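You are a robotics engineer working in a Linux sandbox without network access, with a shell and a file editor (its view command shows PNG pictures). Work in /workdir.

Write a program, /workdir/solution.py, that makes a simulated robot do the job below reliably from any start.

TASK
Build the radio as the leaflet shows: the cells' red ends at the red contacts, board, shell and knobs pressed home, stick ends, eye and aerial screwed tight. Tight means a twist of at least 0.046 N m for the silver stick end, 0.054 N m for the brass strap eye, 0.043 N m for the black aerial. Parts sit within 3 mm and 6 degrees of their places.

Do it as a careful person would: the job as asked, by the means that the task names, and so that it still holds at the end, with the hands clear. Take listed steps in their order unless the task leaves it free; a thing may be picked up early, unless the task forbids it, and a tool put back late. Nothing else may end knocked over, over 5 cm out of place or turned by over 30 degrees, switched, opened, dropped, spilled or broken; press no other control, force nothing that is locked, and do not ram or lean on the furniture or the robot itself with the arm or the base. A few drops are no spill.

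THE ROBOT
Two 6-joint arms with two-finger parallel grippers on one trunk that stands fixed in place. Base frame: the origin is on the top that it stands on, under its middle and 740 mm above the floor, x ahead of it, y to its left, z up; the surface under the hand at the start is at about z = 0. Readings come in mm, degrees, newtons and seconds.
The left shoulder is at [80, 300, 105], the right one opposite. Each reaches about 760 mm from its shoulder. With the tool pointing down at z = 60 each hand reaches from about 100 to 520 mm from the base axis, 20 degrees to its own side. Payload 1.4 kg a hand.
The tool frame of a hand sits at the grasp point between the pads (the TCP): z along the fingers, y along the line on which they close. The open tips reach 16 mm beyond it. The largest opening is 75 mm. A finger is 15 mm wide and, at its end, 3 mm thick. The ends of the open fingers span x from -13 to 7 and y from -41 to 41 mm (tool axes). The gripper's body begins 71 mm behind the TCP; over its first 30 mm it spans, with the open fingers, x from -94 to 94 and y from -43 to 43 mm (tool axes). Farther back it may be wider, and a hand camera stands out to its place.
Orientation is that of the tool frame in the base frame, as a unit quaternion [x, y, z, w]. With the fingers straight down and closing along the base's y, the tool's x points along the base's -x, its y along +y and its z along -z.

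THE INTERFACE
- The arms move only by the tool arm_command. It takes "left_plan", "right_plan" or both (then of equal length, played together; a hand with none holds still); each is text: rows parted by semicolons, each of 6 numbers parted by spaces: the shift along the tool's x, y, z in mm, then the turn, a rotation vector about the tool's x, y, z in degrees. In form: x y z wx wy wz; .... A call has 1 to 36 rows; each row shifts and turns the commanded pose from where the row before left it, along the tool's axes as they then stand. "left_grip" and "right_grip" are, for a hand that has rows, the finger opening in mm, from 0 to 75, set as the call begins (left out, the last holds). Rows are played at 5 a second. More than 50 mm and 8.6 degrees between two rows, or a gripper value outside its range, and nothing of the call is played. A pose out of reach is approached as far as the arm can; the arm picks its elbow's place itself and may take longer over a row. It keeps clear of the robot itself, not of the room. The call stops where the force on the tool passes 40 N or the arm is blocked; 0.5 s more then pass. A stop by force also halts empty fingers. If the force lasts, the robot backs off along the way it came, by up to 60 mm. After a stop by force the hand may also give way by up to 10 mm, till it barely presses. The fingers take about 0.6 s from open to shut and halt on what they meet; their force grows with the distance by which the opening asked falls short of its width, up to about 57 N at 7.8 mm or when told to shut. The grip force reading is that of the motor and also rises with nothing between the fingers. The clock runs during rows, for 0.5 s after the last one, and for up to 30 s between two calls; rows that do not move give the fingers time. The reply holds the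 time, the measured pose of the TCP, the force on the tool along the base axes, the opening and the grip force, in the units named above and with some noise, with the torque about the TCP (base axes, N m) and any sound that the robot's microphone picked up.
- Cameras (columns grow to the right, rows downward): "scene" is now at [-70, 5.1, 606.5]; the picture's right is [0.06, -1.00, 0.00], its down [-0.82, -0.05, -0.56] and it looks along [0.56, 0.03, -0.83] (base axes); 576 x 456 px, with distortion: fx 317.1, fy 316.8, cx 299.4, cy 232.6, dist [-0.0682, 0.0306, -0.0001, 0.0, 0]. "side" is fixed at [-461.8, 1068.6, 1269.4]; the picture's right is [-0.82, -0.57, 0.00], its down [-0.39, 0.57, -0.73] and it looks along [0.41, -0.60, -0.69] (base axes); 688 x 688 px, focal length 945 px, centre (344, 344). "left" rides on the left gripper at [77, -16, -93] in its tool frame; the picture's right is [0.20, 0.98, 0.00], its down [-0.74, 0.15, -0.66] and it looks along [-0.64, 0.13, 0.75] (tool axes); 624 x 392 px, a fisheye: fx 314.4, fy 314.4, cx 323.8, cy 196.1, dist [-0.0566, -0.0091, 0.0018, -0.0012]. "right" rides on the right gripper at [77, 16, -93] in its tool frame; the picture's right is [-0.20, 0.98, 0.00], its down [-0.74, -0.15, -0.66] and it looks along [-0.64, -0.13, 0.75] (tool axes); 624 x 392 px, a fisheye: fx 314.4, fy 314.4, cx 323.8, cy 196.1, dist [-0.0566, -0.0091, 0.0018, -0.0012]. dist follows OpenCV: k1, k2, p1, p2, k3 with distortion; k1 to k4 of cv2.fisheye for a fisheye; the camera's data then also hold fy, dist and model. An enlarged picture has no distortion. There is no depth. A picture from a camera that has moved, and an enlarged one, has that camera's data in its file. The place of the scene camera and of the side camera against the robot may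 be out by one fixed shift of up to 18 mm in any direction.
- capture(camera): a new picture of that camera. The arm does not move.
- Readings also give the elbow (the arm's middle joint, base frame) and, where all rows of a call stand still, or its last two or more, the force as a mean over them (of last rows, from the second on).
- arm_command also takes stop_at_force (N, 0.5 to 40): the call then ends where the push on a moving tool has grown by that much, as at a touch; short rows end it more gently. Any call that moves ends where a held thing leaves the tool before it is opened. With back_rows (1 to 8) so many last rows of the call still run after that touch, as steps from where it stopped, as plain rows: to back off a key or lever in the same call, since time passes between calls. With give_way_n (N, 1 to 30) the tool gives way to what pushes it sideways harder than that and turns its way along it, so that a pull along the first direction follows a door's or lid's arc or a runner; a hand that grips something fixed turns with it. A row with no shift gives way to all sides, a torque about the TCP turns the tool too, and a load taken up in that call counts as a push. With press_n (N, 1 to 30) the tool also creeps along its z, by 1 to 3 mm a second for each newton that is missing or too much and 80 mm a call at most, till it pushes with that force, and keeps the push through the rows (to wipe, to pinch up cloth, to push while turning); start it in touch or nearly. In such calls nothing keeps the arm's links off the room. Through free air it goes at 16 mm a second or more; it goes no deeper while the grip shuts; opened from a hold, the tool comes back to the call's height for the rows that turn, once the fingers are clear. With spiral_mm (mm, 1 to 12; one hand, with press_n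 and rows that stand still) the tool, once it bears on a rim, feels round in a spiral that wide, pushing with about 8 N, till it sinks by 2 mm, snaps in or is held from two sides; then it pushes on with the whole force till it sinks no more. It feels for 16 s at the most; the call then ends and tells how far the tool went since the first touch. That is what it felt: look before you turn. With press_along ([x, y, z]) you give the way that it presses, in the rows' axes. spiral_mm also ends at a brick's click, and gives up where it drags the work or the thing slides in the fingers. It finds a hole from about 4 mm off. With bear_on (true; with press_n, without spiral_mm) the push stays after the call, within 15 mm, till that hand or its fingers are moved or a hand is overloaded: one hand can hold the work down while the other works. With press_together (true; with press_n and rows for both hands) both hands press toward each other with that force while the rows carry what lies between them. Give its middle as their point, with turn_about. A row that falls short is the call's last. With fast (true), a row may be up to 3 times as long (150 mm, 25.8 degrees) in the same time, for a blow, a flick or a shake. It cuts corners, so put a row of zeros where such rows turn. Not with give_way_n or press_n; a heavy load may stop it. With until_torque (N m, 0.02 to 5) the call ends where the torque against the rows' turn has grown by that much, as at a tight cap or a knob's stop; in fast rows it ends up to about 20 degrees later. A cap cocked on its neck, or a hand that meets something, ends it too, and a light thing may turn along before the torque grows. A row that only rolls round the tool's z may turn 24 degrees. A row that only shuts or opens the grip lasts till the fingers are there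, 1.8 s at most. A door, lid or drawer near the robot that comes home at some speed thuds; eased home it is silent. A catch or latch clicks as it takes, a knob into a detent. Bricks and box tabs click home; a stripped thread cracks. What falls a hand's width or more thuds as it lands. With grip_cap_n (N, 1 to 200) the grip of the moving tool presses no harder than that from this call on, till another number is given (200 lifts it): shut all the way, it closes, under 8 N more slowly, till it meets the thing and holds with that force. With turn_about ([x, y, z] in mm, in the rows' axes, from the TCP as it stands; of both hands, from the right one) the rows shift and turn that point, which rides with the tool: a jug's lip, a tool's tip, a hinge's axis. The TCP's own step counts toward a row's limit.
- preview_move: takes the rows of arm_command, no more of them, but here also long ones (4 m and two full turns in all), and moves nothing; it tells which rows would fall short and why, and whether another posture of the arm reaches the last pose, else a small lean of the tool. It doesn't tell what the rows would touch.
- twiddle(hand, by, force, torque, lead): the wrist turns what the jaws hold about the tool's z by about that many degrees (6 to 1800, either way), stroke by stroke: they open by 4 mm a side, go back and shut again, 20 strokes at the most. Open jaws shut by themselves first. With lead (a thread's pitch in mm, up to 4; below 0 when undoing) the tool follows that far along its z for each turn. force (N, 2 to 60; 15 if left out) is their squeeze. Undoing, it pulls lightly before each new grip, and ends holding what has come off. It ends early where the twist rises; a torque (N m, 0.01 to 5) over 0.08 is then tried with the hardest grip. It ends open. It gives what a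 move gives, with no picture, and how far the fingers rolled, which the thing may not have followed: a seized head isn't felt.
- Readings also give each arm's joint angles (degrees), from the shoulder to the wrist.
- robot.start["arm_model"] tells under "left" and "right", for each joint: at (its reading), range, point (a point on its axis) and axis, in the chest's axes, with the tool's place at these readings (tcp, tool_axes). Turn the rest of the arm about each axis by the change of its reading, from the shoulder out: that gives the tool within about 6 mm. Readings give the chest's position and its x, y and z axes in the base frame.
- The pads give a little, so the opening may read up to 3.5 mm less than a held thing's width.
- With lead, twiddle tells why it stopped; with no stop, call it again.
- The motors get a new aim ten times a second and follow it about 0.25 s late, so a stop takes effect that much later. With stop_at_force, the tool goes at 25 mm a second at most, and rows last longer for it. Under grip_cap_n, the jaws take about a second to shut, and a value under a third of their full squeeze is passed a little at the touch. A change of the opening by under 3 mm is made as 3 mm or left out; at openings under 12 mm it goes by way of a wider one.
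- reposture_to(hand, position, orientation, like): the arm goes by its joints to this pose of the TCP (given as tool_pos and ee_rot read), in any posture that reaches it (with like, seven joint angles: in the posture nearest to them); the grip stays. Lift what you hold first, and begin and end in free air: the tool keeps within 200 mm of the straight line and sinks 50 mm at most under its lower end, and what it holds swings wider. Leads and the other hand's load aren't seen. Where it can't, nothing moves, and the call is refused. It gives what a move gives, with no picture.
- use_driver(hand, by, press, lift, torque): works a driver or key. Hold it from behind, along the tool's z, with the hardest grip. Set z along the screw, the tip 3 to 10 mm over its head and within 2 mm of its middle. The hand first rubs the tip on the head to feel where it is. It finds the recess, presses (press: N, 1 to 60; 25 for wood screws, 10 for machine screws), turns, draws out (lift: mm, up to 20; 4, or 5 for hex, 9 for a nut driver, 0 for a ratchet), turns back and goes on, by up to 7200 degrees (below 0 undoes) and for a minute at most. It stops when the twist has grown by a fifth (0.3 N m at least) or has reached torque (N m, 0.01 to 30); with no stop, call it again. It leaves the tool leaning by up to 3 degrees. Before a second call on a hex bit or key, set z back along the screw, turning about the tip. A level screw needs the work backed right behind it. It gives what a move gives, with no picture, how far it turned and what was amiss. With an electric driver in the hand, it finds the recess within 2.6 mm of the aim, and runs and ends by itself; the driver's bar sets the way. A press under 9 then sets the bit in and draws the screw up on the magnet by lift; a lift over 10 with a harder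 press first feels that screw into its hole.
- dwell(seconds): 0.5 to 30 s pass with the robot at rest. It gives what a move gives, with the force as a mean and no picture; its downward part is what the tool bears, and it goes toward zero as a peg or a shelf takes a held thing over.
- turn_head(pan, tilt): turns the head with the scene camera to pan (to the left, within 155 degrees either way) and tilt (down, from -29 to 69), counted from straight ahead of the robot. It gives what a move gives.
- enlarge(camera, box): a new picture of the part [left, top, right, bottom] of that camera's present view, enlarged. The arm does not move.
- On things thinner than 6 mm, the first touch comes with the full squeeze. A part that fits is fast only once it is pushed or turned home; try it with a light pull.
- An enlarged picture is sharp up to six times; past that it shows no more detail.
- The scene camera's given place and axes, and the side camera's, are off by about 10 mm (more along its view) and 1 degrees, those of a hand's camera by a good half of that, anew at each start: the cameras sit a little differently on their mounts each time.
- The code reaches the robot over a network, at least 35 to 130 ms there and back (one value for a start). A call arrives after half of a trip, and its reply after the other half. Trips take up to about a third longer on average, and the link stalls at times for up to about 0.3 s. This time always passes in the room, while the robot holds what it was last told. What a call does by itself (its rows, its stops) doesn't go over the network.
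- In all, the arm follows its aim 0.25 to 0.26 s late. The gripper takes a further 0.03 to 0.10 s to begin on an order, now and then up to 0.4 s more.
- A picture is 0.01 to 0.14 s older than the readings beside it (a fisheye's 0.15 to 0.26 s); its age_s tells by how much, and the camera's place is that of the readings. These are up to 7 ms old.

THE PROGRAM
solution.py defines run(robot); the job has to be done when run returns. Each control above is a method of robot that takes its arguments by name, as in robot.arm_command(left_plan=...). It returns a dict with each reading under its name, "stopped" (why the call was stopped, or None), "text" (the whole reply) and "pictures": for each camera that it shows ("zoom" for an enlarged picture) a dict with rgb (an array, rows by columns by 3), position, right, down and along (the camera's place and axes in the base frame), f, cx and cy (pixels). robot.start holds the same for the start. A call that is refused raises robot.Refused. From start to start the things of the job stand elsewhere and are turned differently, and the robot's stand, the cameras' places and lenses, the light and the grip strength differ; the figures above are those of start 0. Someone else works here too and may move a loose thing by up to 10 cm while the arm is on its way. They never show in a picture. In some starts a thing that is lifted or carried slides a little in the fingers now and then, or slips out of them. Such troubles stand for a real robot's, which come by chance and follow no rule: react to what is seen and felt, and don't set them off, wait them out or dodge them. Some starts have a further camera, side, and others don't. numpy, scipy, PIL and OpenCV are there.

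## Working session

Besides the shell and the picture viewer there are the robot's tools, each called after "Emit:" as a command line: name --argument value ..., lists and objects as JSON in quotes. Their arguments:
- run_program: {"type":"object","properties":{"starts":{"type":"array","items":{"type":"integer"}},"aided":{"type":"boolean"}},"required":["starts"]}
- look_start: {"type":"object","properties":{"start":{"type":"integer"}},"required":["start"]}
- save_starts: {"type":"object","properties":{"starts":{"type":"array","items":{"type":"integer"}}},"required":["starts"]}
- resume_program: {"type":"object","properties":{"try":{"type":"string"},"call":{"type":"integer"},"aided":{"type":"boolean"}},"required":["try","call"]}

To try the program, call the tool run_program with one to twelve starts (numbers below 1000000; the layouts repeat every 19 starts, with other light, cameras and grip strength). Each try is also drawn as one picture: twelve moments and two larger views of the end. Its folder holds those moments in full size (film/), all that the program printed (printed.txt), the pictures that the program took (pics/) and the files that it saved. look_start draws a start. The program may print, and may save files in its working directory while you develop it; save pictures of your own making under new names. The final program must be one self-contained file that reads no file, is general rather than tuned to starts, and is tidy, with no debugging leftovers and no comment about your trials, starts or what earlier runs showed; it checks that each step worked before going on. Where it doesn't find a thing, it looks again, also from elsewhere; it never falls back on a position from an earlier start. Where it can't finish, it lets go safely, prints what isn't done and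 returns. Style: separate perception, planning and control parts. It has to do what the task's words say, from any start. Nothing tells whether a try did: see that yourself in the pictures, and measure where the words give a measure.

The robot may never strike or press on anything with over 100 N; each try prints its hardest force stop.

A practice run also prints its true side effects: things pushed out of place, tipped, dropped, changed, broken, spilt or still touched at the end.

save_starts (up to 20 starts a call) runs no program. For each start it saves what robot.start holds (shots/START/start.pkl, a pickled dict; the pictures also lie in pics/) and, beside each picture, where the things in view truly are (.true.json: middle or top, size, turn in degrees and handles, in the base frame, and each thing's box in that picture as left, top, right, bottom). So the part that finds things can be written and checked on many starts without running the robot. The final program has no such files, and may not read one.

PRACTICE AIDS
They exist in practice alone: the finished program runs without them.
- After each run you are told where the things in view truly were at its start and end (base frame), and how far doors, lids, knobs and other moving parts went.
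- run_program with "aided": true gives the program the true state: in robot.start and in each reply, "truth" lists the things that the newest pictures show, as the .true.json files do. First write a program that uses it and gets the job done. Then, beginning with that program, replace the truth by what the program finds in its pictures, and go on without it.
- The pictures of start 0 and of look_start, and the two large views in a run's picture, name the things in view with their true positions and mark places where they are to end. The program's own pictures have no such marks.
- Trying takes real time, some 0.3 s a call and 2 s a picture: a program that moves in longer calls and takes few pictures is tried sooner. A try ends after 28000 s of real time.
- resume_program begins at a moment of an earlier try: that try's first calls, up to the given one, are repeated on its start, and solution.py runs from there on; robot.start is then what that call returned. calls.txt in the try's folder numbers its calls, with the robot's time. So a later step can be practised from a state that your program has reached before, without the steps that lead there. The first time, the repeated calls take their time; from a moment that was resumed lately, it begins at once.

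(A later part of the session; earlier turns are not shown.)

```bash
cd /workdir && cat src/n_skills.py src/o_job.py
```

```text
# ======================================================================
# Control: skills
# ======================================================================

GRIP_FORCE = 45.0
SCREW_GRIP = 20.0
TIGHT = 1.5  # a thread is tightened to so many times the twist that is asked
SEEN = 0.33  # the least score at which a part counts as seen


@dataclass
class Load:
    """A part in a hand."""
    part: Part
    hand: Hand
    T: np.ndarray  # its pose in the tool's frame
    width: float   # the opening that the fingers read on it
    planned: Grasp

    @property
    def grasp(self):
        """The grasp as it has turned out."""
        T = nearest_twin(self.part.kind.spins, self.T, inverse(self.planned.T))
        return replace(self.planned, T=inverse(T))

    @property
    def has_shifted(self):
        change = step_between(self.planned.T, self.grasp.T)
        return norm(change[:3]) > 3 or norm(change[3:]) > 5


class Builder:
    def __init__(self, robot):
        self.rig = Rig(robot)
        self.bench = None
        self.load = None
        self.barred = []

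    # ---- getting about

    def park(self, hand):
        """Folds the arm back, out of the way of the other and of the scene camera."""
        if hand.parked:
            return
        swing = 0 if hand.arm.side == 'right' else -20
        ready, folded = np.array([swing, -5, 95, 62, 90, 0.0]), np.array([swing, -35, 95, 45, 90, 100.0])
        stretches = [between(hand.joints, ready)]
        if self.bench:
            stretches = self.route(hand, hand.arm.forward(ready), hand.width)
        hand.follow(stretches[:-1] + [np.vstack([stretches[-1], between(ready, folded)])])
        hand.parked = True

    def call_out(self, arm):
        """The hand of this arm, with the other one parked."""
        for other in self.rig.hands:
            if other is not arm:
                self.park(self.rig.hands[other])
        return self.rig.hands[arm]

    def route(self, hand, goal, opening):
        load = None
        if self.load:
            shape = self.load.part.kind.shape
            load = apply(self.load.T, np.vstack([shape.edges[::len(shape.edges) // 80 + 1, :3], shape.corners()[::4]]))
        stretches = plan_route(hand.arm, hand.T, goal, self.bench.heights(), opening, load)
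        if stretches is None:
            raise Setback('there is no clear way')
        return stretches

    def travel(self, hand, goal, opening=None):
        hand.follow(self.route(hand, goal, hand.width if opening is None else opening), opening)

    # ---- getting to know the bench and the arms

    def overviews(self, radio):
        """Pictures of all the table around the radio, from the scene camera."""
        return [self.rig.scene_picture((x, radio[1, 3] + y, MAT_TOP), 150) for x in (150, 310, 470) for y in range(-440, 441, 220)]

    def find_back_shell(self):
        rig = self.rig
        for head in (None, (15, 55), (-15, 55), (0, 45)):
            if head:
                rig.turn_head(*head)
            eye, along = rig.scene_camera[:3, 3], rig.scene_camera[:3, 2]
            guess = pose(eye + along * (MAT_TOP - eye[2]) / along[2], rot_z(-90))
            fit = find_radio(rig.scene_picture(guess[:3, 3], 380), guess, 240, range(-24, 25, 6), 1.5)
            fit = find_radio(rig.scene_picture(fit.T[:3, 3], 150), fit.T, 15, (-2, 0, 2), 1.5)
            if fit.support > 0.5:
                return fit.T
        raise Setback('the back shell is not in sight')

    def find_bench(self):
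        """Finds the back shell, the mat and the leaflet, and sets the scene camera's pose right by them."""
        rig, seen = self.rig, self.find_back_shell()
        radio = rig.calibration.rough_radio = pose(np.r_[seen[:2, 3], MAT_TOP], rot_z(heading(seen[:, 0])))
        rig.scene_camera = radio @ inverse(seen) @ rig.scene_camera
        pictures = self.overviews(radio)
        fit = fit_shape(pictures, Shape(3.0).add(MAT).add(BACK), radio, belief(radio, 5, 1),
                        [picture.hiders for picture in pictures], (8, 4, 2))
        rig.scene_camera = radio @ inverse(fit.T) @ rig.scene_camera
        self.bench = Bench(list(rig.hands), radio)
        guess = radio @ LEAFLET_PLACE @ pose(20 * Y)
        fit = find_leaflet(rig.scene_picture(apply(guess, (0, 80, 125)), 420), guess)
        if fit.support > 0.3:
            self.bench.leaflet = LEAFLET_STAND, fit.T

    def calibrate(self, arm, views=7):
        """Learns the errors of an arm by looking at the back shell from several postures."""
        hand, calibration, heights = self.call_out(arm), self.rig.calibration, self.bench.heights()
        postures = viewing_postures(arm, calibration.mount(arm), calibration.radio[:3, 3], (210, 430), heights)
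        slopes = calibration.slopes(arm, postures)
        hand.follow([between(hand.joints, np.array([10, -5, 95, 62, 90, 0.0]))])
        self.sight_fingers(hand)
        good = 0
        for _ in range(min(3 * views, len(postures))):
            worth = calibration.doubt(slopes) - np.abs(postures - hand.joints).max(axis=1) / 150
            k = worth.argmax()
            stretches = plan_route(arm, hand.T, arm.forward(postures[k]), heights, 75)
            postures, slopes = np.delete(postures, k, 0), np.delete(slopes, k, 0)
            if stretches is None:
                continue
            hand.follow(stretches)
            picture = hand.picture(calibration.radio[:3, 3], 135 if good else 170)
            fit = find_radio(picture, calibration.radio, 45 if good < 3 else 15, (-5, -2.5, 0, 2.5, 5), 3 if good < 3 else 1)
            if fit.support > 0.55:
                calibration.add_view(arm, picture.read, picture.T, fit)
                good += 1
            if good == views:
                change = calibration.radio @ inverse(self.bench.radio)
                self.rig.scene_camera = change @ self.rig.scene_camera
                self.bench.radio, self.bench.leaflet = calibration.radio, (self.bench.leaflet[0], change @ self.bench.leaflet[1])
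                return
        raise Setback(f'the {arm.side} hand cannot make out the back shell')

    def sight_fingers(self, hand):
        calibration, pictures, openings = self.rig.calibration, [], []
        for opening in (24, 75):
            hand.grip(opening)
            hand.play([np.zeros(6)])
            picture = hand.picture(apply(hand.T, (-5, 0, -10)), 30 + opening / 2)
            picture.T = calibration.stated_mounts[hand.arm]
            pictures.append(picture)
            openings.append(round(2 * hand.width) / 2)
        for fit in find_fingers(pictures, openings):
            if fit.support > 0.5:
                calibration.add_view(hand.arm, None, pictures[0].T, fit)

    # ---- finding the parts

    def survey(self):
        """Makes sure of the loose parts with the scene camera, and looks for those whose places are unknown."""
        for hand in self.rig.hands.values():
            self.park(hand)
        self.bench.confirm(self.rig.scene_picture)
        if self.bench.lost():
            self.bench.search(self.rig.scene_picture, self.overviews(self.bench.radio))

    # ---- taking a part

    def look_at(self, hand, part, reach=12.0):
        kind, centre = part.kind, apply(part.T, part.kind.middle)
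        picture = hand.picture(centre, kind.radius + reach + 8)
        sighting = fit_resting(picture, kind, part.T, self.bench.ground(), self.bench.hiders(picture, centre, kind.radius, part))
        if sighting.score < 0.65 or not part.sure:
            sighting = best_of(kind, [sighting, self.bench.sight(picture, part, centre, reach)])
        if sighting.score < SEEN:
            part.T = None
            raise Setback(f'the {kind.name} is not where it was')
        part.T, part.sure = sighting.T, True

    def line_up(self, part, seat):
        """Brings a hand over the part, looking and planning until both agree. Returns the leg to make."""
        near = None
        for _ in range(8):
            leg = plan_leg(part, self.bench.seat_pose(part.kind, seat), self.bench, self.barred, near)
            if leg is None:
                raise Setback(f'no hand can get the {part.kind.name} to its seat')
            hand, hover = self.call_out(leg.arm), stepped(leg.take, np.r_[0, 0, -HOVER, 0, 0, 0])
            miss = step_between(hand.T, hover)
            if near and norm(miss[:3]) < 7 and norm(miss[3:]) < 9:
                return leg
            self.travel(hand, hover, min(75, leg.grasp.width + 24))
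            self.look_at(hand, part)
            near = leg.arm, leg.take
        raise Setback(f'the hand does not come to rest over the {part.kind.name}')

    def take(self, part, leg):
        hand, width = self.rig.hands[leg.arm], leg.grasp.width
        back = -leg.take[:3, 2]
        hand.ease_to(shifted(leg.take, 24 * back), width + 2 * TAKE_GAP)
        hand.ease_to(shifted(leg.take, 4 * back))
        hand.ease_to(leg.take)
        hand.settle_at(leg.take, (1.3, 1.0), back)
        planned, actual = inverse(leg.take) @ part.T, inverse(hand.T) @ part.T
        hand.grip(0, grip_cap_n=GRIP_FORCE)
        if not width - 4.5 < hand.width < width + 1.5:
            hand.grip(width + 2 * TAKE_GAP)
            self.back_off(hand)
            raise Setback(f'the fingers did not close on the {part.kind.name}')
        self.load = Load(part, hand, shifted(planned, (actual - planned)[:3, 3] * (1, 0, 1)), hand.width, leg.grasp)
        part.T = None
        self.look_at_load(tolerances=(5, 5, 0.4))
        hand.go_straight(shifted(hand.T, LIFT * Z))

    def look_at_load(self, radius=0.0, tolerances=(0.4, 0.4, 2)):
        """Measures how the part lies in the fingers. Returns the picture."""
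        load, kind = self.load, self.load.part.kind
        if load.hand.width < load.width - 3:
            self.load = None
            raise Setback(f'the {kind.name} has slipped out')
        picture = load.hand.picture(apply(load.hand.T @ load.T, kind.middle), max(kind.radius + 8, radius))
        sighting = fit_held(picture, kind, picture.tool @ load.T, tolerances)
        if sighting.score > SEEN:
            load.T = inverse(picture.tool) @ sighting.T
        return picture

    def tool_for(self, T, like):
        """The tool's pose that brings the load to pose T, turned as near as can be like the other pose."""
        return nearest_twin(self.load.part.kind.spins, T, like @ self.load.T) @ inverse(self.load.T)

    def let_go(self):
        load, self.load = self.load, None
        load.part.T = load.hand.T @ load.T
        load.hand.grip(load.planned.width + 2 * RELEASE_GAP)

    def back_off(self, hand):
        """Draws the open hand back from a part, as far as the arm reaches."""
        postures = hand.line_to(stepped(hand.T, np.r_[0, 0, -HOVER, 0, 0, 0]))[0]
        hand.follow([postures[:max(2, np.argmin(np.r_[joint_margin(postures) > 1, False]))]], pace=15)

    # ---- putting it down

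    def set_down(self, seat, put=None):
        """Sets the load on the table, with the tool at this pose if the load is still held as planned."""
        load = self.load
        hand, part = load.hand, load.part
        if put is None or load.has_shifted:
            put = plan_put(part.kind, hand.T @ load.T, hand.arm, load.grasp, self.bench.seat_pose(part.kind, seat),
                           self.bench, self.barred)
        self.travel(hand, shifted(put, LIFT * Z))
        self.look_at_load()
        points = underside(part.kind.shape, put @ load.T)
        drop = (points[:, 2] - self.bench.heights().floor(points)).min()
        hand.ease_to(shifted(put, (4 - drop) * Z))
        hand.ease_to(shifted(put, -drop * Z))
        self.let_go()
        part.T = come_to_rest(part.kind, part.T, self.bench.heights(without=part))
        self.back_off(hand)

    # ---- building it in

    def sight_radio(self, picture, point, without=None):
        """The radio's pose as this picture shows it around a point."""
        bench, hiders = self.bench, list(picture.hiders)
        if self.load:
            hiders.append((self.load.part.kind.shape, picture.tool @ self.load.T, -0.3))
        if without:
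            hiders.append((without.kind.shape, without.T, -0.3))
        shape = Shape(1.5).add(BACK)
        for part in bench.placed(without):
            if part.seat is not None:
                shape.add(part.kind.shape, inverse(bench.radio) @ part.T)
        anchor = pose(apply(inverse(bench.radio), point))
        T = bench.radio @ anchor
        fit = fit_shape([picture], Shape(1.2).add(shape, inverse(anchor)), T, belief(T, (1.5, 1.5, 0.7), 0.25, 0.4),
                        [hiders], (3, 1.5, 0.8))
        return fit.T @ inverse(anchor) if fit.support > 0.4 and fit.length > 60 else bench.radio

    def sight_home(self, seat, like):
        """Looks at the load and the radio. Returns the tool's pose at which the load would be home."""
        kind = self.load.part.kind
        radio = self.sight_radio(self.look_at_load(55), self.bench.seat_pose(kind, seat)[:3, 3])
        return self.tool_for(radio @ kind.seats[seat], like)

    def aim(self, seat, home, nudge):
        """Brings the load, by sight, to just over its guides. Returns the tool's pose at which it would be home."""
        load = self.load
        hand, kind = load.hand, load.part.kind
        home = self.sight_home(seat, home)
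        if load.has_shifted and Access([hand.arm], kind, [home @ load.T], self.bench.heights(), 'seat',
                                       grasps=[load.grasp]).costs.min() == np.inf:
            raise Setback(f'the {kind.name} has shifted too far in the fingers')
        hand.ease_to(shifted(home, nudge + (kind.entry + 5) * Z))
        for _ in range(5):
            hand.approach(shifted(home, nudge + (kind.entry + 2.5) * Z), Z, free=True)
            home = self.sight_home(seat, home)
            miss = step_between(shifted(home, nudge) @ load.T, hand.T @ load.T)
            if norm(((home @ load.T)[:3, :3] @ miss[:3])[:2]) < 0.5 and norm(miss[3:]) < 0.9:
                break
        return home

    def enter(self, home):
        """Lowers the load into its guides as far as it slides by itself, feeling for them if it is caught."""
        hand, kind = self.load.hand, self.load.part.kind
        met = hand.feel_to(shifted(hand.T, (home[2, 3] - hand.T[2, 3] + kind.stop - 2) * Z), 6)
        if hand.T[2, 3] - home[2, 3] > (kind.entry + kind.stop) / 2:
            met = hand.press(9, 0.4, spiral_mm=6)
        if met:
            hand.ease_off()

    def insert(self, seat, put):
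        """Carries the load to its seat and gets it into its guides."""
        load = self.load
        hand, kind = load.hand, load.part.kind
        home, nudge = self.tool_for(self.bench.seat_pose(kind, seat), put), np.zeros(3)
        self.travel(hand, shifted(home, (kind.entry + LIFT) * Z))
        self.rig.heard = ''
        for _ in range(3):
            home = self.aim(seat, home, nudge)
            self.enter(home)
            home = self.sight_home(seat, home)
            wanted, actual = home @ load.T, hand.T @ load.T
            gap = (apply(actual, kind.middle) - apply(wanted, kind.middle))[2]
            raised = np.cross(Z, turn_vector(actual[:3, :3] @ wanted[:3, :3].T))  # toward its higher side
            if 'snap' in self.rig.heard or gap < (kind.entry + kind.stop) / 2 and norm(raised) < 4:
                return
            nudge -= 0.8 * unit(raised) * (norm(raised) > 2)
            hand.go_straight(shifted(hand.T, (kind.entry + 8 - gap + kind.radius * np.radians(norm(raised))) * Z))
        raise Setback(f'the {kind.name} does not go into its guides')

    def press_home(self, hand):
        """Pushes ever harder until a snap is heard."""
        for force in (10, 16, 23, 30, 30):
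            if 'snap' not in self.rig.heard:
                hand.press(force, 1.2)
        hand.ease_off()

    def push_down(self, hand, part):
        """Presses a part home with the shut fingertips."""
        top = apply(part.T, part.kind.crown) + TIP * Z
        R = turn_onto(hand.T[:3, 2], -Z) @ hand.T[:3, :3]
        self.travel(hand, pose(top + (part.kind.entry + 10) * Z, R), 0)
        hand.feel_to(pose(top - Z, R), 6)
        self.press_home(hand)

    def start_thread(self):
        """Gives the load its first turn on the thread, under a light push. Returns the angle."""
        hand, kind = self.load.hand, self.load.part.kind
        axis = (hand.T @ self.load.T)[:3, 3]
        postures, here = circling(hand.arm, hand.T, axis, self.bench.heights(), self.load.planned.width)
        if len(postures) - here < 50 and here > 4:
            hand.twist(postures[here::-1], 2 * TIGHT * kind.torque)
            here = 0
        angle, _ = hand.twist(postures[here:], TIGHT * kind.torque, **hand.pushing(4))
        hand.ease_off()
        return angle

    def tighten(self, hand, part, axis, angle):
        """Screws a part on, stroke by stroke, until its twist has twice in a row risen over what is asked."""
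        kind, opening = part.kind, part.kind.holds[0].width + 2 * TAKE_GAP
        stroke = screwing_stroke(hand.arm, kind, pose(np.r_[axis[:2], part.T[2, 3]]), self.bench.heights(without=part))
        if len(stroke) < 10:
            raise Setback(f'there is no room to turn the {kind.name}')
        grip, stops = SCREW_GRIP, 0
        while angle < 3 * THREAD_TURN:
            here = np.abs(stroke[:, 5] - hand.joints[5]).argmin()
            hand.play(hand.rows([stroke[here::-1]], 42), opening)
            hand.grip(0, grip_cap_n=grip)
            turned, tight = hand.twist(stroke, TIGHT * kind.torque)
            hand.grip(opening)
            angle += max(turned, 20)
            stops = stops + 1 if tight and (not stops or turned < 25) else int(tight)
            if stops == 2:
                return
            if angle > 1.3 * THREAD_TURN:
                grip = min(GRIP_FORCE, grip + 8)
        raise Setback(f'the {kind.name} does not get tight')

    def fasten(self, seat):
        """Makes the inserted load fast as its kind asks, lets go of it and checks it."""
        hand, part, kind = self.load.hand, self.load.part, self.load.part.kind
        if kind.fastening == 'press' and not kind.spare:
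            self.press_home(hand)
        angle = self.start_thread() if kind.fastening == 'screw' else 0
        self.let_go()
        axis = part.T[:3, 3]
        part.T, part.seat = self.bench.seat_pose(kind, seat), seat
        if kind.fastening == 'screw':
            self.tighten(hand, part, axis, angle)
        self.back_off(hand)
        if kind.fastening == 'press' and 'snap' not in self.rig.heard:
            self.push_down(hand, part)
            self.back_off(hand)
        self.check(hand, part)

    def check(self, hand, part):
        kind = part.kind
        picture = hand.picture(apply(part.T, kind.middle), max(kind.radius + 8, 50))
        hiders = self.bench.hiders(picture, apply(part.T, kind.middle), kind.radius, without=part)
        T = self.sight_radio(picture, part.T[:3, 3], part) @ inverse(self.bench.radio) @ part.T
        fit = fit_shape([picture], kind.shape, T, belief(T, (0.3, 0.3, 4), 1.5, 1), [hiders], (5, 2.5, 1))
        return step_between(T, fit.T), fit.support


# ======================================================================
# The job
# ======================================================================

def build_in(builder, kind, seat):
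    part = [p for p in builder.bench.parts if p.kind is kind and p.seat is None][0]
    for _ in range(5):
        leg = builder.line_up(part, seat)
        builder.take(part, leg)
        if leg.last:
            builder.insert(seat, leg.put)
            return builder.fasten(seat)
        builder.set_down(seat, leg.put)


def run(robot):
    builder = Builder(robot)
    for hand in builder.rig.hands.values():
        builder.park(hand)
    builder.find_bench()
    for arm in builder.rig.hands:
        builder.calibrate(arm)
    builder.survey()
    for kind in LEAFLET_ORDER:
        for seat in range(len(kind.seats)):
            build_in(builder, kind, seat)
```

```bash
cd /workdir && cat src/k_plan.py
```

```text
# ======================================================================
# Planning: room for the hand
# ======================================================================

TIP = 16.0  # how far the fingertips reach past the TCP
# The finger, from its tip back: z, x of its slanted edge, thickness, level of the margin that it needs.
FINGER = [(16, -6, 3, 0), (12, -9, 3.7, 0), (7, -13, 4.5, 0), (1, -18, 5.5, 1), (-9, -27, 7.2, 1), (-19, -35, 11, 2),
          (-30, -45, 15, 2), (-41, -61, 19.5, 2), (-52, -78, 25, 2), (-62, -94, 30, 3)]
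# For ever wider margins: the room wanted under the fingertips and under the rest, and the cost of lacking it.
CROWDING = [(1.2, 3.0, np.inf), (1.7, 5.0, 4.0), (2.2, 8.0, 2.0), (2.2, 11.0, 0.7)]
LEAST_JOINT_MARGIN = 3.5


@functools.lru_cache(maxsize=256)
def hand_points(arm, narrowest, widest):
    """Points on the hand, in the tool's frame, while it opens from one width to another, and their margin levels."""
    rows = []
    for z, back, thickness, level in FINGER:
        pitch = 4 + 4 * level + 4 * (level > 1)
        outer = widest / 2 + thickness
        for x in np.linspace(back, 7, int(np.ceil((7 - back) / pitch)) + 1):
            for y in np.linspace(narrowest / 2 + 1, outer, int(np.ceil((outer - narrowest / 2 - 1) / pitch)) + 1):
                rows += [(x, y, z, level), (x, -y, z, level)]
    rows += [(x, y, z, 3) for x in np.linspace(-94, 10, 6) for y in (-43, -15, 15, 43) for z in (-71, -105)]
    rows += [(x, arm.sign * y, z, 3) for x, z in [(35, -100), (62, -90), (78, -80), (94, -95)] for y in (3, 29)]
    rows += [(-44 + x, y, -145, 4) for x, y, _ in 35 * circle(6)]
    rows = np.array(rows)
    return rows[:, :3], rows[:, 3].astype(int)


def crowding(heights, tools, points, levels):
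    """For each pose of the tool, a cost for how near its points come to other things; infinite if they touch."""
    world = points @ tools[:, :3, :3].swapaxes(1, 2) + tools[:, None, :3, 3]
    cost = np.zeros(len(tools))
    suspects = np.arange(len(tools))
    for wider, (under_tips, under_rest, price) in reversed(list(enumerate(CROWDING))):
        room = world[suspects, :, 2] - heights.height(world[suspects], levels + wider)
        suspects = suspects[(room < np.where(levels == 0, under_tips, under_rest)).any(axis=1)]
        cost[suspects] += price
    return cost


def distance_to_line(points, a, b):
    along = np.clip(((points - a) * (b - a)).sum(axis=-1) / ((b - a) ** 2).sum(axis=-1), 0, 1)
    return norm(points - a - along[..., None] * (b - a))


def room_to_itself(arm, q):
    """Roughly how far the hand and wrist stay from the robot's own base, upper arm and mast."""
    (shoulder, elbow, wrist, palm), _, T = arm.chain(q)
    balls = [((T @ np.r_[centre, 1])[..., :3], radius) for centre, radius in
             [((0, 0, 0), 12), ((-42, 0, -63), 64), ((80, 18 * arm.sign, -95), 14)]] + [(palm, 40), (wrist, 56)]
    body = [(arm.base, arm.base + 90 * Z, 72), (shoulder, elbow, 40), (0 * Z, 28 * Z, 68), (90 * Z, 600 * Z - 80 * X, 22)]
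    return np.min([distance_to_line(centre, a, b) - radius - girth for centre, radius in balls for a, b, girth in body], axis=0)


def strain(arm, q):
    """A cost for postures near the ends of the joints' ranges or near the robot itself; infinite if past them."""
    cost = np.full(len(q), np.inf)
    margin = joint_margin(q)
    fine = margin > LEAST_JOINT_MARGIN
    room = room_to_itself(arm, q[fine])
    cost[fine] = ((np.maximum(12 - margin[fine], 0) / 6) ** 2 + (np.maximum(45 - q[fine, 2], 0) / 12) ** 2
                  + np.where(room > 0, np.maximum(25 - room, 0) / 4, np.inf))
    return cost


def links_touch(arm, q, heights):
    """For each posture: does the elbow, forearm or wrist come too near to anything?"""
    (_, elbow, wrist, palm), _, _ = arm.chain(q)
    centres = np.stack([elbow, (elbow + wrist) / 2, wrist, palm], axis=1)
    points = centres[:, :, None] + 43 * circle(8) - 35 * Z
    return (points[..., 2] < heights.height(points, 4)).any(axis=(1, 2))


# ======================================================================
# Planning: grasps, and the legs by which a part gets to its seat
# ======================================================================

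HOVER = 45.0       # the hand looks at a part from so far back
LIFT = 22.0        # a held part is lifted and lowered straight over this height
TAKE_GAP = 5.0     # room between each finger and the part before they close
RELEASE_GAP = 2.5  # the same after they have let go
LEAN = 10.0        # a steeply held part is set down leaning by so much, and settles
LEG_COST = 14.0
LEAST_STROKE = 50  # an arm that can turn a part by less at a time is not given a thread


@dataclass(eq=False)
class Grasp:
    T: np.ndarray  # the tool's pose in the part's frame
    width: float
    slant: float   # the angle between the fingers and the part's own down
    cost: float


@dataclass
class Leg:
    """One carry of a part, from where it lies to a place on the table or to its seat."""
    arm: Arm
    grasp: Grasp
    take: np.ndarray  # the tool's poses at both ends
    put: np.ndarray
    last: bool
    cost: float


@functools.lru_cache(maxsize=None)
def grasps_of(kind):
    upright = [(0, 1), (0, 0.6), (15, 0.7), (30, 0.4)]
    steep = [(slant, share) for slant in (45, 52, 135, 142) for share in (0, 0.4)]
    lying = [(90, 1), (90, 0.6), (72, 0.6), (108, 0.6)]
    ways = lying + steep + [(58, 0.3), (122, 0.3)] if kind is CELL else upright
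    if kind is not CELL and len(kind.rests) > 1:
        ways = ways + steep + lying + [(180, 0.6)]
    grasps = []
    for hold, (slant, share) in itertools.product(kind.holds, ways):
        across = X if hold.closing is None else np.array(hold.closing)
        for side, way in itertools.product((1, -1) if kind.spins == 1 else (1,), (1, -1) if slant % 180 else (1,)):
            along = turn(way * slant * across) @ -Z
            R = np.c_[np.cross(side * across, along), side * across, along]
            T = pose(hold.centre + (share * hold.depth - TIP) * along, R)
            grasps.append(Grasp(T, hold.width, slant, 2.5 * (1 - share) + hold.width / 50))
    return grasps


def twins(kind, T):
    """The poses that are the same as T to the fingers."""
    if kind.spins or abs(T[2, 2]) > 0.8:
        count = kind.spins or 24
        return [T @ pose(R=rot_z(360 * k / count)) for k in range(count)]
    level = T @ pose(R=rot_z(90 + heading(T[2, :3])))
    return [level, level @ pose(R=rot_z(180))]


def leaned(tools, grasps, kind):
    """The tool's poses for setting down, turned toward upright where they are steep."""
    tools = tools.copy()
    if kind is not AERIAL:
        for k in np.flatnonzero(tools[:, 2, 2] > -np.cos(np.radians(40))):
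            tools[k] = tools[k] @ leaning_step(kind, grasps[k], np.sign(tools[k, 2, 0]))
            tools[k, 2, 3] += np.sin(np.radians(LEAN)) * grasps[k].width / 2
    return tools


@functools.lru_cache(maxsize=None)
def leaning_step(kind, grasp, way):
    middle = pose(apply(inverse(grasp.T), kind.middle))
    return middle @ pose(R=rot_y(-way * LEAN)) @ inverse(middle)


class Access:
    """What it costs each arm to take or put a part at each of some places with each grasp."""

    def __init__(self, arms, kind, places, heights, purpose, barred=(), grasps=None):
        grasps = np.array(grasps or grasps_of(kind))
        alike = [twins(kind, T) for T in places]
        owners = np.repeat(np.arange(len(places)), [len(group) for group in alike])
        tools = np.concatenate(alike)[:, None] @ np.array([grasp.T for grasp in grasps])
        steepest = {'take': 50, 'put': 60, 'seat': 21 if kind.fastening == 'set' else 17 if kind is AERIAL else 5}[purpose]
        twin, grasp = np.nonzero((tools[..., 2, 2] < -np.cos(np.radians(steepest))) & (np.abs(tools[..., 2, 1]) < 0.33))
        tools = leaned(tools[twin, grasp], grasps[grasp], kind) if purpose == 'put' else tools[twin, grasp]
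        self.costs = np.full((len(places), len(arms), len(grasps)), np.inf)
        self.tools = np.zeros(self.costs.shape + (4, 4))
        for a, arm in enumerate(arms):
            costs = self._costs(kind, arm, tools, grasps[grasp], heights, purpose, barred)
            if purpose == 'seat' and kind.fastening == 'screw':
                stroke = 2 * len(screwing_stroke(arm, kind, places[0], heights))
                costs += THREAD_TURN / stroke if stroke >= LEAST_STROKE else np.inf
            order = np.argsort(-costs)
            self.costs[owners[twin[order]], a, grasp[order]] = costs[order]
            self.tools[owners[twin[order]], a, grasp[order]] = tools[order]

    @staticmethod
    def _costs(kind, arm, tools, grasps, heights, purpose, barred):
        q = arm.backward(tools)
        tilt = np.degrees(np.arccos(np.clip(-tools[:, 2, 2], -1, 1)))
        costs = strain(arm, q) + (tilt / (6 if purpose == 'seat' else 25)) ** 2 + 8 * np.abs(tools[:, 2, 1])
        costs += (q[:, 5] / 100) ** 2 * (4 if purpose == 'seat' and kind.fastening == 'screw' else 0.5)
        hovers = poses(tools[:, :3, 3] - HOVER * tools[:, :3, 2], tools[:, :3, :3])
        lifted = poses(tools[:, :3, 3] + (LIFT + kind.entry * (purpose == 'seat')) * Z, tools[:, :3, :3])
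        costs += 0.5 * strain(arm, arm.backward(hovers)) + 0.5 * strain(arm, arm.backward(lifted))
        for other, T in barred:
            if other is arm:
                alike = np.einsum('nij,ij->n', tools[:, :3, :3], T[:3, :3]) > 1 + 2 * np.cos(np.radians(12))
                costs[alike & (norm(tools[:, :3, 3] - T[:3, 3]) < 12)] = np.inf
        costs[np.isnan(costs)] = np.inf
        for ends in (tools, hovers):
            fine = np.flatnonzero(costs < np.inf)
            costs[fine[links_touch(arm, arm.backward(ends[fine]), heights)]] = np.inf
        widths = np.array([grasp.width for grasp in grasps])
        raised = poses(tools[:, :3, 3] + kind.spare * Z * (purpose == 'seat'), tools[:, :3, :3])
        for width in set(widths):
            chosen = np.flatnonzero((widths == width) & (costs < np.inf))
            points = hand_points(arm, width, width + 2 * (TAKE_GAP if purpose == 'take' else RELEASE_GAP))
            costs[chosen] += crowding(heights, raised[chosen], *points)
            chosen = chosen[costs[chosen] < np.inf]
            costs[chosen] += 0.5 * crowding(heights, hovers[chosen], *points)
        return costs


def free_spots(kind, bench, heights, count=26):
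    """Level, empty spots on the mat and the table before it, spread over where the hands work best."""
    spots = np.array([(x, y, 0) for x in range(130, 480, 10) for y in range(-340, 480, 10)], float)
    spots[:, 2] = heights.floor(spots)
    flat = norm((kind.corners - kind.middle)[:, :2]).max() if kind in (AERIAL, FRONT) else kind.radius
    around = spots[:, None] + np.vstack([r * circle(int(r / 2) + 6) for r in np.linspace(0, flat + 4, int(flat / 8) + 2)])
    level = (heights.floor(around) > spots[:, 2:] - 0.5).all(axis=1) & (spots[:, 2] < MAT_TOP + 0.5)
    spots = spots[level & (heights.height(around, 3) < spots[:, 2:] + 0.5).all(axis=1)]
    openness = (heights.height(spots[:, None] + np.vstack([r * circle(12) for r in (30, 60, 90)]), 4) < 15).mean(axis=1)
    reach = np.sort([np.abs(norm(spots - arm.base) - 310) for arm in bench.arms], axis=0)
    merit = 3 * openness - reach[0] / 100 - np.minimum(reach[1], 200) / 150 + (spots[:, 2] > 0)
    chosen = []
    while len(chosen) < count and np.isfinite(merit).any():
        chosen.append(spots[merit.argmax()])
        merit[norm(spots - chosen[-1]) < 42] = -np.inf
    return chosen


def resting_places(kind, T, spots):
    """Poses in which the part, now at pose T, could be set down on these spots."""
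    natural = kind.rests[0]
    rests = [natural] if abs(T[2, :3] @ natural if kind is CELL else max(T[2, 2], 0)) > 0.8 or kind is CELL else kind.rests
    places = []
    for up in [up for up in rests if up[2] > -0.5 and (kind.spins or not up[1])]:
        period = 360 if up[2] < 0.5 else 360 / kind.spins if kind.spins else 20
        for yaw in np.arange(0, period, 20):
            R = rot_z(yaw) @ turn_onto(up, Z)
            low = ((kind.corners - kind.middle) @ R[2]).min()
            places += [pose(spot - low * Z - R @ kind.middle, R) for spot in spots]
    return places


def stopovers(kind, T, seating, bench, heights, barred):
    """Places on the table for a part that is now at pose T, the Access to them, and the cost of the way on from each.

    seating holds what it costs to seat the part with each arm and grasp.
    """
    places = resting_places(kind, T, free_spots(kind, bench, heights))
    if not places:
        raise Setback(f'there is no free place for the {kind.name}')
    takes = Access(bench.arms, kind, places, heights, 'take', barred).costs + [grasp.cost for grasp in grasps_of(kind)]
    puts = Access(bench.arms, kind, places, heights, 'put', barred)
    onward = seating
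    for _ in range(3):
        from_place = LEG_COST + (takes + onward).min(axis=(1, 2))
        onward = np.minimum(seating, (puts.costs + from_place[:, None, None]).min(axis=0))
    return places, puts, from_place


def plan_leg(part, seat, bench, barred, near=None):
    """The first leg of the cheapest way to the seat, or None.

    barred lists (arm, tool pose) pairs to stay away from; near is such a pair for a hand that is already there.
    """
    arms, kind, heights = bench.arms, part.kind, bench.heights(without=part)
    source = Access(arms, kind, [part.T], heights, 'take', barred)
    goal = Access(arms, kind, [seat], heights, 'seat', barred)
    first = source.costs[0] + [grasp.cost for grasp in grasps_of(kind)]
    if not part.sure:
        first += 6 * (np.abs(source.tools[0, ..., :3, 2] @ part.T[:3, 2]) < 0.5)
    if near:
        turned = 3 - np.einsum('gij,ij->g', source.tools[0, arms.index(near[0]), :, :3, :3], near[1][:3, :3])
        first[arms.index(near[0])] -= 2.5 * (turned < 0.06) + 1

    def leg(a, g, put, last, cost):
        return Leg(arms[a], grasps_of(kind)[g], source.tools[0, a, g], put, last, cost) if cost < np.inf else None

    totals = first + goal.costs[0]
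    a, g = np.unravel_index(totals.argmin(), totals.shape)
    best = leg(a, g, goal.tools[0, a, g], True, totals[a, g])
    if totals[a, g] < LEG_COST + 2 + first.min() + goal.costs.min() or first.min() == np.inf:
        return best
    _, puts, onward = stopovers(kind, part.T, goal.costs[0], bench, heights, barred)
    totals = first + puts.costs + onward[:, None, None]
    place, a, g = np.unravel_index(totals.argmin(), totals.shape)
    if best is None or totals[place, a, g] < best.cost:
        return leg(a, g, puts.tools[place, a, g], False, totals[place, a, g])
    return best


def plan_put(kind, T, arm, grasp, seat, bench, barred):
    """The tool's pose for setting down a part that is held at pose T, where it can best be taken again."""
    heights = bench.heights()
    seating = Access(bench.arms, kind, [seat], heights, 'seat', barred).costs[0]
    places, _, onward = stopovers(kind, T, seating, bench, heights, barred)
    puts = Access([arm], kind, places, heights, 'put', barred, [grasp])
    totals = puts.costs[:, 0, 0] + np.minimum(onward, 20 * LEG_COST)
    if totals.min() == np.inf:
        raise Setback(f'the {kind.name} cannot be set down as it is held')
    return puts.tools[totals.argmin(), 0, 0]


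# ======================================================================
# Planning: paths
# ======================================================================

def between(a, b, pitch=3.0):
    """Postures from a to b, evenly in the joints."""
    return np.linspace(a, b, int(np.abs(b - a).max() / pitch) + 2)


def straight(A, B, pitch=8.0):
    """Poses of the tool on the straight way from A to B."""
    step = step_between(A, B)
    count = int(max(norm(step[:3]) / pitch, norm(step[3:]) / 4)) + 1
    return np.array([stepped(A, step * k / count) for k in range(count + 1)])


def rising(arm, T, height):
    """Postures that take the tool straight up from T, tilting outward only as far as the arm's reach asks."""
    postures, tilts = [arm.backward(T)], np.arange(0, 70, 1.5)
    pitch_axis = rot_z(arm.sign * postures[0][0]) @ Y
    turns = np.array([turn(-tilt * pitch_axis) for tilt in tilts]) @ T[:3, :3]
    least = min(LEAST_JOINT_MARGIN, joint_margin(postures[0]) - 0.5)
    for z in np.arange(T[2, 3] + 10, height + 10, 10):
        q = arm.backward(poses(np.tile([*T[:2, 3], z], (len(turns), 1)), turns))
        fine = np.flatnonzero((joint_margin(q) >= least) & (q[:, 2] > min(30, postures[0][2])))
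        if not len(fine):
            break
        postures.append(q[fine[0]])
        turns = turns[fine[0]:]
    return np.array(postures)


def plan_route(arm, start, goal, heights, opening, load=None):
    """Stretches of postures from one pose of the tool to another, no higher than is needed; None if there is no way.

    load holds points of a held part, in the tool's frame.
    """
    points, levels = hand_points(arm, round(opening), round(opening))
    if load is not None:
        points, levels = np.vstack([points, load]), np.r_[levels, np.ones(len(load), int)]
    at_ends = crowding(heights, np.array([start, goal]), points, levels).max()

    def cost_of(up, across, down):
        everything = np.vstack([up, across, down])
        room = room_to_itself(arm, everything)
        if links_touch(arm, everything, heights).any() or room.min() < min(5, room[0] - 1, room[-1] - 1):
            return np.inf
        tools = arm.forward(across)
        away = np.minimum(norm(tools[:, :3, 3] - start[:3, 3]), norm(tools[:, :3, 3] - goal[:3, 3]))
        tools[:, 2, 3] -= np.clip(away / 3 - 2, 0, 8)
        far = crowding(heights, tools[away > 30], points, np.maximum(levels, 2)).max(initial=0)
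        near = crowding(heights, tools[(away > 4) & (away <= 30)], points, levels).max(initial=0)
        return max(far, near - min(at_ends, 7))

    best = (np.inf, None)
    for via, height in itertools.product([None, (0, 95, 65, 90), (15, 70, 45, 90)], (0, 70, 90, 110, 130, 155, 185, 220)):
        up, down = rising(arm, start, height), rising(arm, goal, height)[::-1]
        halfway = (up[-1] + down[0]) / 2
        stops = [up[-1], np.r_[halfway[0], via, halfway[5]], down[0]] if via else [up[-1], down[0]]
        across = np.vstack([between(a, b, 1.5) for a, b in zip(stops, stops[1:])])
        cost = cost_of(up, across, down) + bool(via)
        if cost < best[0]:
            best = (cost, [stretch for stretch in (up, across, down) if len(stretch) > 1])
        if best[0] <= bool(via):
            break
    return best[1]


def circling(arm, T, axis, heights, opening):
    """The postures, two degrees apart, through which the tool can turn clockwise about an upright axis.

    Returns them with the index of the one at pose T.
    """
    spins = np.arange(-240, 241, 2)
    tools = pose(axis) @ poses(np.zeros((len(spins), 3)), turns_about(2, -spins)) @ pose(-axis) @ T
    q, here = arm.backward(tools), len(spins) // 2
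    fine = strain(arm, q) < np.inf
    fine[fine] = ~links_touch(arm, q[fine], heights)
    fine[fine] = crowding(heights, tools[fine] + 1.5 * UPWARD, *hand_points(arm, opening, opening)) < np.inf
    fine[here] = True
    blocked = np.r_[-1, np.flatnonzero(~fine), len(spins)]
    first, end = blocked[blocked < here].max() + 1, blocked[blocked > here].min()
    return q[first:end], here - first


def screwing_stroke(arm, kind, T, heights):
    """The postures of the longest clockwise turn that the upright tool can give a part at pose T."""
    hold = kind.holds[0]
    point = T[:3, 3] + (hold.centre[2] - hold.depth / 2 + TIP) * Z
    tools = np.array([pose(point, rot_z(yaw) @ DOWN) for yaw in range(0, 360, 60)])
    tools = tools[strain(arm, arm.backward(tools)) < np.inf]
    strokes = [circling(arm, tool, point, heights, hold.width + 2 * TAKE_GAP)[0] for tool in tools]
    return max(strokes, key=len, default=np.zeros((0, 6)))


def viewing_postures(arm, mount, point, distances, heights, count=300):
    """Clear postures of many kinds from which the hand's camera sees a point, from within these distances."""
    draws = np.random.default_rng(0).uniform([-40, -40, 45, 0, 45, -112], [120, 50, 140, 82, 135, 112], (60000, 6))
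    tools = arm.forward(draws)
    sight = np.linalg.solve(tools, np.r_[point, 1][:, None])[:, :3, 0] - mount[:3, 3]
    seen = ((unit(sight) @ unit([-0.3, -0.1 * arm.sign, 1]) > np.cos(np.radians(14))) & (norm(sight) > distances[0])
            & ((tools[:, :3, :3] @ unit(sight)[..., None])[:, 2, 0] < -0.5) & (norm(sight) < distances[1])
            & (tools[:, 2, 3] > 135))
    q = draws[seen]
    q = q[(strain(arm, q) < 2) & ~links_touch(arm, q, heights)]
    points, levels = hand_points(arm, 75, 75)
    return q[crowding(heights, arm.forward(q) - 105 * UPWARD, points, levels + 3) < np.inf][:count]
```

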